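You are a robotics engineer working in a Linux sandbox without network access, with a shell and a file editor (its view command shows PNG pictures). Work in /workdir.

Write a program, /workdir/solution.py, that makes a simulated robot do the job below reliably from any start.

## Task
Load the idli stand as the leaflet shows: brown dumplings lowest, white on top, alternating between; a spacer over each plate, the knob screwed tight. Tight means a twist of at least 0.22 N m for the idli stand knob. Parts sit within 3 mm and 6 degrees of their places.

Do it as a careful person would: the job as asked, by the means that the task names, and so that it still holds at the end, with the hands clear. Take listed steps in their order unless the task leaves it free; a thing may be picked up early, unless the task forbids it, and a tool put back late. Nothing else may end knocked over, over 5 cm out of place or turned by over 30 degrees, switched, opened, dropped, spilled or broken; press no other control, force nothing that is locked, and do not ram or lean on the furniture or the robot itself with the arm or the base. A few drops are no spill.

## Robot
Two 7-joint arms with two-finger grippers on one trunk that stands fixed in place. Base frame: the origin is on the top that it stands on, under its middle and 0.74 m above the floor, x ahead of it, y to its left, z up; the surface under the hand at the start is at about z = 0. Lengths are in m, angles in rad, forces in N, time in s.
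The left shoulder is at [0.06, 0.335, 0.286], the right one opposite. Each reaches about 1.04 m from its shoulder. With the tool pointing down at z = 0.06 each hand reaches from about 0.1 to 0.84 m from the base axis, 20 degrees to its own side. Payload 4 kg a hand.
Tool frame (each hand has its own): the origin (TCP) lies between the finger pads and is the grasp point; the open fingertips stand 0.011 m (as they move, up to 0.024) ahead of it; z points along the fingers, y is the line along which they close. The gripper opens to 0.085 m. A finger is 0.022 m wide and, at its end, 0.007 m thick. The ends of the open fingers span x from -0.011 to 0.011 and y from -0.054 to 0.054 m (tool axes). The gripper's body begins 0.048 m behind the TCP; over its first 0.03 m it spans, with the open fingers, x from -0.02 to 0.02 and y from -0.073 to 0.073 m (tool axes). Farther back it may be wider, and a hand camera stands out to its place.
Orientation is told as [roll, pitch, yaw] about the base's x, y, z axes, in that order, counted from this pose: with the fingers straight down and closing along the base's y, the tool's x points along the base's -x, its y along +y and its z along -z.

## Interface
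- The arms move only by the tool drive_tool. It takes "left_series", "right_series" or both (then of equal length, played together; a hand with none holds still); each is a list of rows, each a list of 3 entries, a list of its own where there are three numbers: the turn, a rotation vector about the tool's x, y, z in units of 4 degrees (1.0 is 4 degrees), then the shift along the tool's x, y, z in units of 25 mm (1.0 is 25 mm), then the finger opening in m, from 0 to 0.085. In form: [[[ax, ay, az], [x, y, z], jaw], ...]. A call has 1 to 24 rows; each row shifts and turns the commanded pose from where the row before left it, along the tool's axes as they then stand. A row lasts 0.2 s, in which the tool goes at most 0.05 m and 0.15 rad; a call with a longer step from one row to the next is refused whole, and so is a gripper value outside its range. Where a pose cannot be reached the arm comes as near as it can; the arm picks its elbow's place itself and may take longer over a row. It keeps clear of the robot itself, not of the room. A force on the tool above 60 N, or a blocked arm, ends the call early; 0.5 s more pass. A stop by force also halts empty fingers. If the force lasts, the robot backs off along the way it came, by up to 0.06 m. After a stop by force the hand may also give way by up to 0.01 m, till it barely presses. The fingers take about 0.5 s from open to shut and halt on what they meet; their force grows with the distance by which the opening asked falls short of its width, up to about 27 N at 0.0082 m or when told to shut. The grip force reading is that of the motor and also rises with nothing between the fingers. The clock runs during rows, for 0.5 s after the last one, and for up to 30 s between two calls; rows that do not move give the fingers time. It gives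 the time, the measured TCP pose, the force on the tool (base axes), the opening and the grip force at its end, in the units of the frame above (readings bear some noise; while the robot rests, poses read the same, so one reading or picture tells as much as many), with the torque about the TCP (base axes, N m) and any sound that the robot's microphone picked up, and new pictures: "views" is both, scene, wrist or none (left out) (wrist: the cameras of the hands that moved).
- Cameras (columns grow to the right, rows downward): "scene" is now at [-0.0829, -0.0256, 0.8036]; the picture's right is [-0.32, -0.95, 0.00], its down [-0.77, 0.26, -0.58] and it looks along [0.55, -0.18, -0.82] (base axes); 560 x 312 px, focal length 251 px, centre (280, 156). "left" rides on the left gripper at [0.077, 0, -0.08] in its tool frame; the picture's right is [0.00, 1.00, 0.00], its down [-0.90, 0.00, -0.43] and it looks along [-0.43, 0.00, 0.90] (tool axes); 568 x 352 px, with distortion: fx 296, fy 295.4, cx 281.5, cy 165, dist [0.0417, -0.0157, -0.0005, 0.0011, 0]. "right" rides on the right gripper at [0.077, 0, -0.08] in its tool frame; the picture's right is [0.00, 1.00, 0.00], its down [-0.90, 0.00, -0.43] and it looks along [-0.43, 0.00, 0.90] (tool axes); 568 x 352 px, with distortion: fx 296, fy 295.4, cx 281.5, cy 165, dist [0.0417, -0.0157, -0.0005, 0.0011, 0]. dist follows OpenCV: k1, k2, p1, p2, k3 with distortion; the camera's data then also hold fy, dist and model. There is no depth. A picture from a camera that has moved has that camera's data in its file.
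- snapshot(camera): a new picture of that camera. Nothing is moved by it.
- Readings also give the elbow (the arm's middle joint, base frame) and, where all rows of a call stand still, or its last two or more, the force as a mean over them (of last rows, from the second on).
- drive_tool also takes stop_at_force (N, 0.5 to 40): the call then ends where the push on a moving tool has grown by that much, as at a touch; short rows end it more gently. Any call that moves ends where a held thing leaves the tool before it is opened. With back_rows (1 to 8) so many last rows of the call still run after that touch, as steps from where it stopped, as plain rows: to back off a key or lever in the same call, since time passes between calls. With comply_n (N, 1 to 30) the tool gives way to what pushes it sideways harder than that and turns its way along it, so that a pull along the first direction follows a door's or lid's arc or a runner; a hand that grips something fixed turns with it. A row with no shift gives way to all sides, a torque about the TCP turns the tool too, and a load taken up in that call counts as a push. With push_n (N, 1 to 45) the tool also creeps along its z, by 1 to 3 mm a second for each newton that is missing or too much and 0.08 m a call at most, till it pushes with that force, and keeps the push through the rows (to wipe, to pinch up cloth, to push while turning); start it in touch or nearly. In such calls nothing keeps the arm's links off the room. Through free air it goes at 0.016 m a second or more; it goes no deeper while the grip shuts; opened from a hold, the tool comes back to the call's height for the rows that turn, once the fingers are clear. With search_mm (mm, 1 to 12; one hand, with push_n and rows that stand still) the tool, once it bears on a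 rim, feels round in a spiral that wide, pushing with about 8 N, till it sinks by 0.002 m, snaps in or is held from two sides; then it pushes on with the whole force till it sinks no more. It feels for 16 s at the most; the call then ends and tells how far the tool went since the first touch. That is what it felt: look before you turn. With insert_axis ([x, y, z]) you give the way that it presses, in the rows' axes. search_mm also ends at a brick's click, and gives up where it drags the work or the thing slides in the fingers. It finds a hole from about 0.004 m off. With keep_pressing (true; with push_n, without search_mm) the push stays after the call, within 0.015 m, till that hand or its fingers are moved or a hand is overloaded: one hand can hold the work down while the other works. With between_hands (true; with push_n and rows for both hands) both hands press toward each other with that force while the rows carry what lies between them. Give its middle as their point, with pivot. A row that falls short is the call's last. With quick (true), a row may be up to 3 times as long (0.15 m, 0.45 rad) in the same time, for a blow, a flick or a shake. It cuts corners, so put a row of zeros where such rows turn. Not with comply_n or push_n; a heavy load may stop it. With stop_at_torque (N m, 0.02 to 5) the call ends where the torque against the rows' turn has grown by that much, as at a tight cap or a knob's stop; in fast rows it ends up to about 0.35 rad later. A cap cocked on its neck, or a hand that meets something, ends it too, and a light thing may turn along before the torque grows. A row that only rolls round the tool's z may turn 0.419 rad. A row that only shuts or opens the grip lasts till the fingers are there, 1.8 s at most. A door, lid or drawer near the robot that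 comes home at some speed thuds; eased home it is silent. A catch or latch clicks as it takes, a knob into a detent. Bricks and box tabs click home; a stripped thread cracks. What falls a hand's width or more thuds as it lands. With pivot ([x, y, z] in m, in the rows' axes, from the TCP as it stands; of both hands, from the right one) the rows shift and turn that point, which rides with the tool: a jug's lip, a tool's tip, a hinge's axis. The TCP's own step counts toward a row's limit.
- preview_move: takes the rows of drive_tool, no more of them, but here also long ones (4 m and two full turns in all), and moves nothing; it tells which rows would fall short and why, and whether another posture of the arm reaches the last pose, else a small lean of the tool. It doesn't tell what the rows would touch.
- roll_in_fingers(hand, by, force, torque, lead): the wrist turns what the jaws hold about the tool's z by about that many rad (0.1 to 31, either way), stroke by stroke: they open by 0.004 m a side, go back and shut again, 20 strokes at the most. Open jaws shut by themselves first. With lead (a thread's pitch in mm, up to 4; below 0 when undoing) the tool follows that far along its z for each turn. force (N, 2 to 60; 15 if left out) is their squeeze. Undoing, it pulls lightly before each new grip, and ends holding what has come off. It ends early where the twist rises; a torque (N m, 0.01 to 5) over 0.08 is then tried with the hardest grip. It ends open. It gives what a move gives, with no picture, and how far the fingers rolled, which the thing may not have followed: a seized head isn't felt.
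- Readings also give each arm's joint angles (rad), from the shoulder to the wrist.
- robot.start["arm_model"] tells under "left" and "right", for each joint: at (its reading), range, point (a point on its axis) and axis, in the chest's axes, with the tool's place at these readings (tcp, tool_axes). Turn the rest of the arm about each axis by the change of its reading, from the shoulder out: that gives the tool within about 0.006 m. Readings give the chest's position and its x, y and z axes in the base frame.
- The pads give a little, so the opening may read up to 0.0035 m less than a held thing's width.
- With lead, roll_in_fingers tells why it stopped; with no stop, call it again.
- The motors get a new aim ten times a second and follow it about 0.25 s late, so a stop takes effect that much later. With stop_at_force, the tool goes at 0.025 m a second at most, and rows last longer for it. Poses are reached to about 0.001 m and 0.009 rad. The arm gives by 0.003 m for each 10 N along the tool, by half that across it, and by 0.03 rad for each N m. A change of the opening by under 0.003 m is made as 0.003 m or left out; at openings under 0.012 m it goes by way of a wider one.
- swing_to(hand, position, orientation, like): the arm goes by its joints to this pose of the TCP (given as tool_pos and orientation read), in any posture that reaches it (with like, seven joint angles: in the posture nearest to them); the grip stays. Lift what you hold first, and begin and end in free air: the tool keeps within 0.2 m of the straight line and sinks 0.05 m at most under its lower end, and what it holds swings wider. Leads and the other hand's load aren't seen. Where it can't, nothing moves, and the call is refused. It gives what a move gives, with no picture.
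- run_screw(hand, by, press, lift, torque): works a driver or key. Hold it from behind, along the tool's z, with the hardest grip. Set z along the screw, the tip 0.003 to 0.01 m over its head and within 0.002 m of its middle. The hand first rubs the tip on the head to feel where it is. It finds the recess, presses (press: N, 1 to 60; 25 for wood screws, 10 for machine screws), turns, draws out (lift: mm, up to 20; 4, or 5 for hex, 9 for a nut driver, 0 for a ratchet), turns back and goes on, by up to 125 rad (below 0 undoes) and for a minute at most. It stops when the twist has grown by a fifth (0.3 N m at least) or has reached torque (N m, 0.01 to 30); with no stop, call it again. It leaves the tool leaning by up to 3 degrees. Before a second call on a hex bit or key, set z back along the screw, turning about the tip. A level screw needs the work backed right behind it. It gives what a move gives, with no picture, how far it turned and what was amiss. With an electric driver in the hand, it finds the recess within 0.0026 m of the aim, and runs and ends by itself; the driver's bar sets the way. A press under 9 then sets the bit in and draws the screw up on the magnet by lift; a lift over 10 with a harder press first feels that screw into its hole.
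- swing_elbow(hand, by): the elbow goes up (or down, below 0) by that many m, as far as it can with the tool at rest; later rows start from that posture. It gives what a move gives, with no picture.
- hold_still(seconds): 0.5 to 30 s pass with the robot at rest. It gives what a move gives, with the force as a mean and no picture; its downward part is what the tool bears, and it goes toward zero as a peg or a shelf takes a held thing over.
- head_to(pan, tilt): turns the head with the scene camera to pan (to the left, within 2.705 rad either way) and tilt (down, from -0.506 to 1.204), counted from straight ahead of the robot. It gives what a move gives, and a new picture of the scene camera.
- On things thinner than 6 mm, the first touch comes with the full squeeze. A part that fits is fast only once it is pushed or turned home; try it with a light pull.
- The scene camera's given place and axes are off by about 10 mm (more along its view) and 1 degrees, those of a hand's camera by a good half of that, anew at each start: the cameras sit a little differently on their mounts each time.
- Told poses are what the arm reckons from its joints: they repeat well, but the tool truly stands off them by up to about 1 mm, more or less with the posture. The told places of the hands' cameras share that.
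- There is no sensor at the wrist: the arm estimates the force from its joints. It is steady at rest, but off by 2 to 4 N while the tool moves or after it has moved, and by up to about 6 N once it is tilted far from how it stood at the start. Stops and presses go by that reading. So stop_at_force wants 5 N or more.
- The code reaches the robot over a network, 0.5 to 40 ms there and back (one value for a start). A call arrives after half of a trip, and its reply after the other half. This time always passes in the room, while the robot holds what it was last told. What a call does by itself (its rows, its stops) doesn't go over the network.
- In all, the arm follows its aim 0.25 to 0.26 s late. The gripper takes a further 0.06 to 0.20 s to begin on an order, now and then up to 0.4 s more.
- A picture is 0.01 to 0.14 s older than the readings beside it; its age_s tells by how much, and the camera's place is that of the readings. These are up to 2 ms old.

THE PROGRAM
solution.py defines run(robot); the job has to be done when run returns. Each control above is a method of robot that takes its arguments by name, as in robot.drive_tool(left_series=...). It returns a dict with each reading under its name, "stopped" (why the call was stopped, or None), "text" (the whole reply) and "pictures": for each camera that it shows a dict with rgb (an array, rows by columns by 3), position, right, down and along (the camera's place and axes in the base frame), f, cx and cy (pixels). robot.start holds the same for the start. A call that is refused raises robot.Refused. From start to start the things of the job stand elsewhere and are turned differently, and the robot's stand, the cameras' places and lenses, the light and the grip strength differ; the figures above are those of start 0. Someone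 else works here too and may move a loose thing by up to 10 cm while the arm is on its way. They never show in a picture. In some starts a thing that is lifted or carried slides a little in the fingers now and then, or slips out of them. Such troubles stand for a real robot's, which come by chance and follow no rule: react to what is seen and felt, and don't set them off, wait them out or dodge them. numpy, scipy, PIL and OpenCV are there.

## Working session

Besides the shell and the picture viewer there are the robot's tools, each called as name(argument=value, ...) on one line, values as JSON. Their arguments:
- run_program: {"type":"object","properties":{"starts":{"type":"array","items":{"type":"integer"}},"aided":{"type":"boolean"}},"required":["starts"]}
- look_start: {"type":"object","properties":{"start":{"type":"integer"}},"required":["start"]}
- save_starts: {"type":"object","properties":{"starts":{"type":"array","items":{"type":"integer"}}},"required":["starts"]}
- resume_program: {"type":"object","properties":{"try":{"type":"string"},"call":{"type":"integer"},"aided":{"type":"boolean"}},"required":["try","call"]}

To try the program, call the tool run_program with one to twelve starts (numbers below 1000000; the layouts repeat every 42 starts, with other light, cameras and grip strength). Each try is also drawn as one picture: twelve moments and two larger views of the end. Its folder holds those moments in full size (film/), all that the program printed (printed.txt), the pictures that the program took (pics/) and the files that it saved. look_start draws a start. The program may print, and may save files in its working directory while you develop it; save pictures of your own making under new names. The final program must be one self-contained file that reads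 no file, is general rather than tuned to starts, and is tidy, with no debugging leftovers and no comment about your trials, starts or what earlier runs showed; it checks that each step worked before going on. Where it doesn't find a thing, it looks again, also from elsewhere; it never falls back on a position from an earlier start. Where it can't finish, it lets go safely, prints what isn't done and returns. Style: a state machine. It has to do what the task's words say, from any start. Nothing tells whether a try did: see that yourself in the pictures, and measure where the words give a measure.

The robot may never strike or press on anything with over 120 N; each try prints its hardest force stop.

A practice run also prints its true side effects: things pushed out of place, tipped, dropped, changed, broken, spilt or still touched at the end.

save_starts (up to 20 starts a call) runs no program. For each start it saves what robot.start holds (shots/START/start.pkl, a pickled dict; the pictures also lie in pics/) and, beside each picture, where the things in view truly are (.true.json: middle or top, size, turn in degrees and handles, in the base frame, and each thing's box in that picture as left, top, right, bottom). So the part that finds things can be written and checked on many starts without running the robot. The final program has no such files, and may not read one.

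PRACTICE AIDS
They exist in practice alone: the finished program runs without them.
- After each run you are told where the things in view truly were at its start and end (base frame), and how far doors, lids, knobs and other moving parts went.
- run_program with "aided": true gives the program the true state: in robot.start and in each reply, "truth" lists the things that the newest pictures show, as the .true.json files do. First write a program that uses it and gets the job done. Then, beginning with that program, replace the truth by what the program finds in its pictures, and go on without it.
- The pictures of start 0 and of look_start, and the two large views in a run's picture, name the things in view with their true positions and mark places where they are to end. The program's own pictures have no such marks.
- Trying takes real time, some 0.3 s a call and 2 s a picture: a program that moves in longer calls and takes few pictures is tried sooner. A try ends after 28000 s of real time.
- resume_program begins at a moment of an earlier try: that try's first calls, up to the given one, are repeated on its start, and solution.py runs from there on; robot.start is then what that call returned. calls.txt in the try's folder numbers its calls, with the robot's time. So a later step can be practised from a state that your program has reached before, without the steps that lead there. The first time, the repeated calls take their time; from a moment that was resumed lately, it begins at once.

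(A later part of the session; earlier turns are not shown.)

```bash
cd /workdir/src; cat f_things.py f_when_seen.py
```

```text
# ---------------------------------------------------------------- the parts

PLATE_FACE, HUB_TOP, HUB_RADIUS = 0.012, 0.026, 0.011
WELL_CIRCLE, WELL_FLOOR = 0.046, 0.002
COLLAR_TOP, ROD_TOP, ROD_RADIUS, TIER = 0.022, 0.163, 0.004, 0.044
ROD_SHOULDER = 0.152        # above it the rod is a thinner thread
STEAM_HOLES = np.vstack([ring(0.052, PLATE_FACE, 4), ring(0.064, PLATE_FACE, 4, 6 * DEG),
                         ring(0.064, PLATE_FACE, 4, -6 * DEG)])


@dataclass(frozen=True)
class Kind:
    """A kind of part: its shape and how it is held."""
    name: str
    profile: tuple          # (radius, height) points of its outline, from the base up
    rough: float            # how far the true outline strays from that
    width: float            # between the fingers when held
    clear: float            # the opening with which the fingers go round it
    bite: float             # how far above its base the fingers end
    leans: tuple            # leans of the tool in degrees, the best first
    rests: tuple = ()       # tilts in degrees at which it lies when it has toppled

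    @property
    def radius(self):
        return max(r for r, _ in self.profile)

    @property
    def waist(self):
        """The height at which it is widest."""
        return float(np.mean([z for r, z in self.profile if r == self.radius]))

    @property
    def height(self):
        return self.profile[-1][1]


DUMPLING = dict(profile=((0.011, 0), (0.0160, 0.005), (0.0178, 0.012), (0.0158, 0.019), (0.009, 0.027), (0.001, 0.033)),
                rough=0.0007, width=0.035, clear=0.048, bite=0.0075, leans=(0, 10, -10, 20, -20, 30, -30, 40, 50),
                rests=(73, 92, 135))
PLATE = Kind("plate", ((0.066, 0), (0.082, PLATE_FACE - 0.001), (0.082, PLATE_FACE), (HUB_RADIUS, HUB_TOP)),
             0.0001, 0.022, 0.044, 0.0147, (40, 47, 34, 54, 61, 68))
SPACER = Kind("spacer", ((0.011, 0), (0.011, 0.018)),
              0.0001, 0.022, 0.042, 0.003, (40, 47, 34, 54, 61, 20, 0, -20, 68), (90,))
KNOB = Kind("knob", ((0.0105, 0), (0.018, 0.014), (0.018, 0.025), (0.016, 0.027)),
            0.0005, 0.0355, 0.054, 0.008, (0, 20, -20, 40, -35, 55, 66), (62, 90, 180))
BROWN = Kind("brown dumpling", **DUMPLING)
WHITE = Kind("white dumpling", **DUMPLING)
STAND = Kind("stand", ((0.062, 0), (0.062, 0.003), (HUB_RADIUS, COLLAR_TOP)), 0.0001, 0.007, 0.040, 0.130, (47, 54, 61))
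DUMPLINGS = (BROWN, WHITE)


@dataclass(eq=False)
class Thing:
    """One part: the middle of its base and its own axes. A plate's x axis points to steam holes."""
    kind: Kind
    at: np.ndarray
    axes: np.ndarray = field(default_factory=lambda: np.eye(3))
    doubt: bool = False     # whether it has fallen, and has not been looked at closely since
    credit: int = 1         # how many pictures may fail to show it before it counts as gone

    @property
    def yaw(self):
        return bearing((0, 0), self.axes[:, 0])

    @property
    def tilt(self):
        return float(np.arccos(np.clip(self.axes[2, 2], -1, 1)))

    @property
    def middle(self):
        return self.place(self.kind.waist * UP)

    @property
    def bottom(self):
        """The height of its lowest point."""
        sine = np.sin(self.tilt)
        return self.at[2] + min(z * self.axes[2, 2] - radius * sine for radius, z in self.kind.profile)

    @property
    def upset(self):
        """Whether it has toppled, or may have."""
        return self.doubt or self.tilt > 30 * DEG

    def place(self, points):
        """Points of the part's own frame, in the frame that the part is given in."""
        return self.at + points @ self.axes.T

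    def moved(self, motion):
        """The part after a shift (first three numbers) and a turn about its middle (last three)."""
        spin = rotation(motion[3:])
        return Thing(self.kind, self.middle + motion[:3] + spin @ (self.at - self.middle), spin @ self.axes)

    def seen_from(self, position, axes):
        return Thing(self.kind, (self.at - position) @ axes, axes.T @ self.axes)

    def carried_to(self, position, axes):
        return Thing(self.kind, position + axes @ self.at, axes @ self.axes)

    def skin(self, count=72):
        """Points on its surface, in its own frame."""
        return np.vstack([ring(radius, z, count) for radius, z in self.kind.profile])

    def posts(self):
        """Upright cylinders (x, y, radius, top) that hold it."""
        x, y, z = self.at
        if self.kind is PLATE:
            return [(x, y, PLATE.radius, z + PLATE_FACE), (x, y, HUB_RADIUS, z + HUB_TOP)]
        if self.kind is STAND:
            return [(x, y, STAND.radius, 0.008), (x, y, 0.035, 0.016), (x, y, HUB_RADIUS, COLLAR_TOP),
                    (x, y, ROD_RADIUS, ROD_TOP)]
        points = self.place(self.skin(12))
        return [(*self.middle[:2], np.hypot(*(points - self.middle)[:, :2].T).max(), points[:, 2].max())]

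    def balls(self):
        """Balls that hold it, for when it is carried."""
        if self.kind is PLATE:
            rim = np.vstack([ring(0.071, 0.008, 16), ring(0.035, 0.008, 6)])
            return np.c_[self.place(rim), np.full(len(rim), 0.012)]
        if self.kind is STAND:
            return np.c_[self.place(ring(0.052, 0.010, 12)), np.full(12, 0.010)]
        return np.array([[*self.middle, self.kind.radius + 0.002]])


def well_of(plate, index):
    return plate.place(ring(WELL_CIRCLE, WELL_FLOOR, 4, 45 * DEG)[index])


def resting(kind, middle, floor, tilt=0.0, heading=0.0):
    """A part that lies on a floor, tilted toward a heading."""
    part = Thing(kind, np.zeros(3), turn(2, heading) @ turn(1, tilt))
    part.at = at_height(middle - part.middle, floor - part.bottom)
    return part


def finger_drop(kind, lean):
    """How far below the TCP the fingers' lowest corner is while they hold this kind of part."""
    return fingertip(kind.width) * np.cos(lean) + 0.011 * np.abs(np.sin(lean))


def grip_offset(kind, heading, lean):
    """From the middle of a part's base to the TCP, with the pads' lowest corner on the part's axis."""
    axes = tool_axes(heading, lean)
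    corner = -0.011 * np.clip(lean / (35 * DEG), -1, 1)
    offset = -axes[..., 0] * corner - axes[..., 2] * fingertip(kind.width)
    offset[..., 2] = kind.bite + finger_drop(kind, lean)
    return offset

# ---------------------------------------------------------------- finding parts in pictures

def freedom(shifts=(), spins=(), axes=np.eye(3)):
    """The ways a part may differ from a guess: likely shifts along and turns about the given axes."""
    rows = [np.r_[size * axis, 0, 0, 0] for size, axis in zip(shifts, axes.T) if size]
    return np.array(rows + [np.r_[0, 0, 0, size * axis] for size, axis in zip(spins, axes.T) if size])


STANDING = freedom((0.02, 0.02), (0, 0, 0.2))
STACKED = freedom((0.02, 0.02, 0.002), (0.02, 0.02, 0.2))


@dataclass
class Sighting:
    """A part as fitted to one picture."""
    thing: Thing
    shown: float            # the share of its outline that the picture shows
    support: float          # the share of that which lies on an edge
    holes: dict             # of a plate: the pixels of the steam holes that were found
    inside: dict            # its colour
    outside: dict           # the colour round it
    leeway: float           # by how much its height may be off

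    def contrast(self, name):
        return self.inside[name] - self.outside[name]


def outline(view, thing, skin=None):
    """Points of a part, or of some of its skin, on its outline in a picture, and the outward normals there."""
    points, normals = thing.skin() if skin is None else skin, ring(1, 0, 48)[:, :2]
    return points[(view.project(thing.place(points)) @ normals.T).argmax(0)], normals


def nearest_edges(view, pixels, normals, reach, shade=None):
    """The likeliest colour edge along each normal: how far out it lies, and how strong it is.

    With `shade`, an image of the view, the edges are those at which it falls off outward.
    """
    steps = np.arange(-np.ceil(reach) - 1, np.ceil(reach) + 1.1, 0.5)
    lines = pixels[:, None] + normals[:, None] * steps[:, None]
    aside = normals[:, None, ::-1] * (1, -1)
    values = sum(view.sample(view.colour if shade is None else shade, lines + side * aside) for side in (-1, 0, 1)) / 3
    slope = -np.gradient(values, 0.5, axis=1)
    if shade is None:
        slope = np.linalg.norm(slope, axis=-1) / (values[..., 0].mean(1)[:, None] + 15)
    before, here, after = slope[:, :-2], slope[:, 1:-1], slope[:, 2:]
    peaks = np.where((here >= before) & (here > after) & view.shows(lines)[:, 1:-1], here, 0)
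    best = np.arange(len(pixels)), (peaks * np.exp(-(steps[1:-1] / reach) ** 2)).argmax(1)
    bend = np.minimum(before[best] + after[best] - 2 * here[best], -1e-6)
    return steps[1:-1][best[1]] + np.clip(0.25 * (before[best] - after[best]) / bend, -0.3, 0.3), peaks[best]


def steam_holes(view, plate, slack, scales=(1.0,)):
    """Looks for the pattern of holes on a plate's face; returns the plate that fits and the holes' pixels."""
    step = 0.0005
    face = level_grid((0, 0), step * np.ceil((0.072 * max(scales) + slack) / step), step, PLATE_FACE)
    pixels = view.project(plate.place(face))
    picture = view.sample(view.colour, pixels)
    blur = [cv2.GaussianBlur(picture, (0, 0), size / step) for size in (0.0009, 0.0022)]
    spot = (blur[0] - blur[1]) / (blur[1][..., :1] + 15)
    strength = np.hypot(np.minimum(spot[..., 0], 0), np.linalg.norm(spot[..., 1:], axis=-1))
    strength *= ndimage.minimum_filter(view.shows(pixels), 11)
    peaks = (strength == ndimage.maximum_filter(strength, 7)) & (strength > 0.018)
    if peaks.sum() < 3:
        return plate, {}
    distance, nearest = ndimage.distance_transform_edt(~peaks, step, return_indices=True)
    matches = np.minimum(strength[tuple(nearest)], 0.08) * np.exp(-(distance / 0.0014) ** 2)
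    shifts = level_grid((0, 0), slack, 0.001).reshape(-1, 3)
    turns = np.arange(-45, 45) * DEG
    patterns = np.multiply.outer(scales, STEAM_HOLES @ np.swapaxes(turn(2, turns), 1, 2))

    def cells(points):
        return np.round(points[..., 1::-1] / step).astype(int) @ (len(face), 1)

    places = cells(patterns)[:, :, None] + cells(shifts)[:, None] + matches.size // 2
    best = np.unravel_index(matches.ravel()[places].sum(-1).argmax(), places.shape[:3])
    found = {}
    for index in np.flatnonzero(distance.ravel()[places[best]] < 0.0016):
        row, column = nearest.reshape(2, -1)[:, places[best][index]]
        patch = np.s_[max(row - 4, 0):row + 5, max(column - 4, 0):column + 5]
        weights = np.maximum(strength[patch] - 0.5 * strength[row, column], 0)[..., None]
        found[index] = (pixels[patch] * weights).sum((0, 1)) / weights.sum()
    middle = view.origin + (plate.place(shifts[best[2]] + PLATE_FACE * UP) - view.origin) / scales[best[0]]
    return Thing(PLATE, middle - PLATE_FACE * plate.axes[:, 2], plate.axes @ turn(2, turns[best[1]])), found


def fit(view, guess, ways=STANDING, reach=0.004, skin=None):
    """Moves a guess, in the given ways, until it lies on the part's edges and holes in a picture."""
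    scale = view.scale_at(guess.middle)
    noise = np.hypot(0.5, guess.kind.rough * scale)
    shade = None
    if guess.kind in DUMPLINGS and ways is STANDING and guess.bottom > COLLAR_TOP:   # not the well's rim
        shade = view.light if guess.kind is WHITE else view.redness + 0.02 * view.colour[..., 1]
    if guess.kind in (PLATE, STAND) and not view.trusted:       # the camera may be off along its view
        ways, reach = np.vstack([ways, np.r_[0.012 * view.axes[:, 2], 0, 0, 0]]), max(reach, 0.008)
    amounts, thing, holes = np.zeros(len(ways) + 1), guess, {}
    rounds = [max(reach * scale, 3), max(reach * scale / 2, 3 * noise), 3 * noise]
    for number, span in enumerate(rounds):
        if guess.kind is PLATE and number:
            turned, holes = steam_holes(view, thing, 0.003 if number == 1 else 0.001)
            guess, thing = (Thing(PLATE, part.at, part.axes @ thing.axes.T @ turned.axes) for part in (guess, thing))
        points, normals = outline(view, thing, skin)
        pixels = view.project(thing.place(points))
        shown = view.shows(pixels - 2 * normals) & view.shows(pixels + 2 * normals)
        if shown.sum() < 8:
            return None
        offsets, strength = nearest_edges(view, pixels, normals, span, shade)
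        edges = (pixels * normals).sum(1) + offsets
        weights = shown * np.minimum(strength / 0.06, 1) / noise * (0.4 if len(holes) > 4 else 1)
        marks, targets = STEAM_HOLES[list(holes)], np.reshape(list(holes.values()), (-1, 2))

        def misses(amounts):
            part = guess.moved(amounts[:-1] @ ways)
            seen = view.project(part.place(np.vstack([points, marks])))
            off_edge = (seen[:len(points)] * normals).sum(1) + amounts[-1] * noise / 2 - edges
            return np.r_[weights * off_edge, (seen[len(points):] - targets).ravel() / 0.4, amounts]

        amounts = least_squares(misses, amounts, loss="cauchy", f_scale=span / noise / 2, xtol=1e-3, ftol=1e-3).x
        thing = guess.moved(amounts[:-1] @ ways)
        left = np.abs(misses(amounts)[:len(points)]) / np.maximum(weights, 1e-6)
        support = ((left < max(span / 1.5, 2 * noise)) & (strength > 0.025))[shown].mean()
        if support < 0.4:
            return None
    middle = view.project(thing.middle)
    inner = np.vstack([middle + share * (pixels[shown] - middle) for share in (0.55, 0.75)])
    outer = (pixels + normals * (2.5 + 0.0015 * scale))[shown]
    inside, outside = ({name: float(np.median(view.sample(getattr(view, name), band)))
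                        for name in ("light", "warmth", "redness", "yellowness")} for band in (inner, outer))
    return Sighting(thing, shown.mean(), support, holes, inside, outside, 0.005 if view.trusted else 0.025)


def prominence(view, kind):
    """A picture in which this kind of part is bright against the table and the tray."""
    if kind is SPACER:
        return view.yellowness * (view.redness > -0.05)
    if kind is KNOB:
        return -0.5 * view.light - view.warmth
    if kind is WHITE:
        return view.light - 0.5 * view.warmth
    if kind is BROWN:
        return 2 * (np.minimum(view.redness, 0.15) - view.yellowness)
    return 0.3 * view.light - view.warmth


def disc_contrast(values, counts, step, radius, least=(0.4, 0.4)):
    """On a grid, by how much a disc's values pass those round it; nan where too few cells count."""
    radii = np.linalg.norm(level_grid((0, 0), step * np.ceil((1.2 * radius + 0.0075) / step), step), axis=-1)
    counts, means = counts.astype(np.float32), []
    for area, enough in zip((radii < radius, (radii > radius + step) & (radii < radii[0].min() + step / 2)), least):
        total, share = (cv2.filter2D(image, -1, area / area.sum(), borderType=cv2.BORDER_CONSTANT)
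                        for image in (values * counts, counts))
        means.append(total / np.where(share > enough, share, np.nan))
    return means[0] - means[1]


def roundness(colours, step, radius):
    """On a grid, how well the edges round each cell run along a circle."""
    colours = cv2.GaussianBlur(colours, (0, 0), 0.8)
    down, right = np.gradient(colours, axis=(0, 1)) / (colours[..., :1] + 15)
    edges = ((right + 1j * down) ** 2).sum(-1) / ((right ** 2 + down ** 2).sum(-1) + 0.0004)
    offsets = level_grid((0, 0), step * np.ceil(1.5 * radius / step), step) @ (1, 1j, 0)
    band = np.exp(-((np.abs(offsets) - radius) / 0.002) ** 2)
    circle = band / band.sum() * np.exp(2j * np.angle(offsets))
    return sum(cv2.filter2D(part(edges).astype(np.float32), -1, part(circle)) for part in (np.real, np.imag))


def blobs(view, kind, z):
    """Pixels where a picture has a blob like this kind of part standing at height z, the likeliest first."""
    def canvas(step, spread):
        half = min(spread * (view.origin[2] - z), 0.5)
        return view.project(level_grid(view.onto([view.centre], z)[0], half, step, z + kind.waist))

    def peaks(pixels, step, score, least):
        score = np.nan_to_num(score)
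        best = (score == ndimage.maximum_filter(score, int(2 * kind.radius / step))) & (score > least)
        return [pixel for pixel in pixels[best][np.argsort(-score[best])] if coloured_like(view, kind, pixel, z)]

    step = 0.004 if kind.radius > 0.05 else 0.0025
    pixels = canvas(step, 1.4)
    contrast = disc_contrast(view.sample(prominence(view, kind), pixels), view.shows(pixels), step, kind.radius)
    found = peaks(pixels, step, contrast, 0.12)[:9]
    if kind is BROWN:       # on the table's wood it shows more by its round outline than by its colour
        step = 0.0015
        pixels = canvas(step, 1.0)
        redness, yellowness = (view.sample(image, pixels) for image in (view.redness, view.yellowness))
        brown = view.shows(pixels) & (ndimage.uniform_filter(redness) > 0.13) & (yellowness < 0.3)
        score = roundness(view.sample(view.colour, pixels), step, kind.radius) + 6 * np.minimum(
            disc_contrast(-yellowness, ndimage.binary_erosion(brown), step, kind.radius - 0.0015, (0.75, 0.3)), 0.08)
        found = peaks(pixels, step, score, 0.5)[:3] + found
    return found


def has_colours(kind, redness, yellowness):
    if kind is SPACER:
        return redness > 0 and yellowness > 0.4
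    if kind is BROWN:
        return redness > 0.125 + 0.3 * yellowness and yellowness < 0.2
    return -0.15 < redness < 0.18 and abs(yellowness) < 0.35


def coloured_like(view, kind, pixel, z):
    """Whether the patch round a pixel has the colours of this kind of part."""
    patch = pixel + ring(0.55 * kind.radius * view.focal[0] / (view.origin[2] - z), 0, 12)[:, :2]
    return has_colours(kind, *(np.median(view.sample(image, patch)) for image in (view.redness, view.yellowness)))


def recognised(sighting):
    """Whether a fit has the outline and the colours of its kind, and stands out as that kind does."""
    if sighting is None:
        return False
    kind = sighting.thing.kind
    if kind is PLATE and len(sighting.holes) >= 6 and sighting.support > 0.5:
        return True
    lighter, warmer = sighting.contrast("light"), sighting.contrast("warmth")
    stands_out = {WHITE: lighter > 0.3, KNOB: lighter < 0.05 and lighter + warmer < -0.35,
                  PLATE: warmer < -0.12, STAND: warmer < -0.12}.get(kind, True)
    return (sighting.shown > 0.45 and sighting.support > 0.8 and stands_out
            and has_colours(kind, sighting.inside["redness"], sighting.inside["yellowness"]))


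def confirmed(sighting):
    """Whether a fit bears out a part that is known to be about there; glare may wash out its colours."""
    return recognised(sighting) or sighting is not None and sighting.shown > 0.45 and sighting.support > 0.85 and (
        abs(sighting.contrast("light")) + abs(sighting.contrast("warmth")) > 0.12)


def in_fingers(sighting):
    """Whether a fit shows the part that should be between the fingers."""
    if sighting is None or sighting.thing.kind is PLATE:
        return sighting is not None and len(sighting.holes) >= 3 and sighting.support > 0.6
    return sighting.support > 0.62 and has_colours(
        sighting.thing.kind, sighting.inside["redness"], sighting.inside["yellowness"])


def in_place(sighting, goal):
    """Whether a fit shows the part at or near its goal on the stand, where steel is all round it."""
    if sighting is None or abs(sighting.thing.at[2] - goal.at[2]) > sighting.leeway:
        return False
    if goal.kind in (PLATE, STAND):
        unmoved = gap(sighting.thing.at, goal.at) < 0.004 and sighting.shown > 0.22 and sighting.support > 0.9
        return unmoved or recognised(sighting) and (goal.kind is STAND or len(sighting.holes) >= 3)
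    return (sighting.support > 0.65 and (goal.kind is not WHITE or sighting.contrast("light") > 0.15)
            and has_colours(goal.kind, sighting.inside["redness"], sighting.inside["yellowness"]))


def spot(view, kind, floor):
    """The parts of one kind in a picture; floor(point) is the height that a part there stands on."""
    found = []
    for pixel in blobs(view, kind, floor(None)):
        z = floor(view.onto([pixel], floor(None) + kind.waist)[0])
        sighting = fit(view, Thing(kind, at_height(view.onto([pixel], z + kind.waist)[0], z)), reach=0.005)
        if recognised(sighting) and all(gap(sighting.thing.at, other.thing.at) > kind.radius for other in found):
            sighting.thing.at[2] = z
            found.append(sighting)
    return found


def blobs_near(view, part, within):
    """A part moved to each of the blobs of its kind that are near it, the nearest first."""
    pixels = blobs(view, part.kind, part.bottom)
    shifts = view.onto(pixels, part.middle[2]) - part.middle if pixels else []
    return [Thing(part.kind, part.at + shift, part.axes) for shift in sorted(shifts, key=np.linalg.norm)
            if np.linalg.norm(shift) < within]


def find_near(view, guess, ways, accept, others=()):
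    """Fits a part at its expected place; failing that, where its like shows nearby, away from the others."""
    def by_holes(plate):
        plate, holes = steam_holes(view, plate, 0.016, (1.0,) if view.trusted else np.arange(0.88, 1.13, 0.02))
        return [plate] if len(holes) >= 5 else []

    first = by_holes(guess) if guess.kind is PLATE and not view.trusted else []
    sighting = fit(view, first[0], ways, 0.003) if first else fit(view, guess, ways, 0.007)
    if accept(sighting):
        return sighting
    guesses = blobs_near(view, guess, 0.15)
    if guess.kind is PLATE:
        guesses = chain(chain.from_iterable(map(by_holes, [guess] + guesses[:3])), guesses)
    for moved in guesses:
        sighting = fit(view, moved, ways, 0.005)
        if accept(sighting) and recognised(sighting) and all(gap(moved.at, other.at) > 0.03 for other in others):
            return sighting
    return None


def evenly(corners, count):
    """Evenly spaced pixels along a closed line, and its normals there."""
    corners = np.vstack([corners, corners[:1]])
    run = np.r_[0, np.cumsum(np.linalg.norm(np.diff(corners, axis=0), axis=1))]
    pixels = np.stack([np.interp(np.linspace(0, run[-1], count, endpoint=False), run, axis) for axis in corners.T], -1)
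    along = np.roll(pixels, 1, 0) - np.roll(pixels, -1, 0)
    return pixels, along[:, ::-1] * (1, -1) / np.maximum(np.linalg.norm(along, axis=1, keepdims=True), 1e-6)


def edge_match(view, part):
    """How well a picture's edges run along the outline and base of a part, and the part shifted to fit."""
    skin = view.project(part.place(part.skin(36)))
    lines = [evenly(cv2.convexHull(skin.astype(np.float32))[:, 0], 60)]
    if (view.origin - part.at) @ part.axes[:, 2] < 0:
        lines.append(evenly(skin[:36], 24))
    pixels, normals = map(np.vstack, zip(*lines))
    shifts = level_grid((0, 0), 0.005 * view.scale_at(part.middle), 1.0)[..., :2].reshape(-1, 1, 2)
    right, down = (view.sample(slope, pixels + shifts) for slope in view.slopes)
    across = np.linalg.norm(right * normals[:, :1] + down * normals[:, 1:], axis=-1)
    along = np.linalg.norm(right * normals[:, 1:] - down * normals[:, :1], axis=-1)
    scores = ((across - along) / (across + along + 0.05) * view.shows(pixels + shifts)).mean(1)
    shifted = view.onto(view.project(part.middle) + shifts[scores.argmax()], part.middle[2])[0]
    return scores.max(), Thing(part.kind, part.at + shifted - part.middle, part.axes)


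def pleats(view, dumpling):
    """How plainly the ten pleats of an upright dumpling show round its tip, from 0 to 1."""
    heights = np.arange(0.015, 0.0291, 0.002)
    radii = np.interp(heights, *np.array(dumpling.kind.profile).T[::-1])
    rings = np.array([ring(radius, z, 60) for radius, z in zip(radii, heights)])
    shifts = level_grid((0, 0), 0.002 * view.scale_at(dumpling.middle), 1.0)[..., :2].reshape(-1, 1, 1, 2)
    pixels = view.project(dumpling.place(rings)) + shifts
    light = view.sample(view.light, pixels)
    ripple = (light - ndimage.uniform_filter1d(light, 6, axis=-1, mode="wrap")) * view.shows(pixels)
    power = np.abs(np.fft.rfft(np.clip(ripple, -0.03, 0.03).mean(1), axis=-1)) ** 2
    return float((power[:, 10] / (power[:, 3:20].sum(1) + 1e-9)).max())


def attitude(views, guess, poses=None):
    """How a part lies near a guess, or None if the pictures show none. The first picture tells its place.

    `poses` are the pairs of tilt and heading to choose from; if left out, all in which it can rest.
    """
    kind = guess.kind
    poses = poses or [(0.0, 0.0)] + [(tilt * DEG, heading * DEG) for tilt in kind.rests
                                     for heading in range(0, 360 if tilt < 180 else 1, 15)]
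    scores, parts = np.zeros(len(poses)), None
    for view in views:
        places = [guess] + [blob for blob in blobs_near(view, guess, 0.02)[:1] if gap(blob.at, guess.at) > 0.002]
        matches = [max((edge_match(view, resting(kind, place.middle, guess.bottom, *pose)) for place in places),
                       key=itemgetter(0)) for pose in poses]
        scores += [score for score, _ in matches]
        if kind in DUMPLINGS and poses[0][0] == 0:
            scores[0] += 0.2 * (pleats(view, matches[0][1]) - 0.27)
        parts = parts or [part for _, part in matches]
    least = 0.25 if kind is not BROWN else 0.21 if len(views) > 1 else 0.16
    return parts[scores.argmax()] if scores.max() / len(views) > least else None


def measure_mount(views, sightings, plate):
    """A hand camera's mount, and the scatter in pixels, from its pictures of one plate at rest.

    The holes of one picture share the arm's error, so their mean counts for less than their pattern.
    """
    ways = freedom((0.01, 0.01, 0.0005), (0, 0, 0.1))
    spread = np.array([0.01, 0.01, 0.01, 0.006, 0.006, 0.01])

    def pixel_misses(amounts):
        part = plate.moved(amounts[6:] @ ways)
        for view, sighting in zip(views, sightings):
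            view.remount(amounts[:6] * spread)
            yield view.project(part.place(STEAM_HOLES[list(sighting.holes)])) - list(sighting.holes.values())

    def misses(amounts):
        return np.concatenate([amounts] + [np.r_[off.mean(0) / 0.6, (off - off.mean(0)).ravel() / 0.2]
                                           for off in pixel_misses(amounts)])

    amounts = least_squares(misses, np.zeros(6 + len(ways)), loss="soft_l1", f_scale=2.0).x
    return amounts[:6] * spread, np.percentile(np.abs(np.vstack(list(pixel_misses(amounts)))), 80)
```

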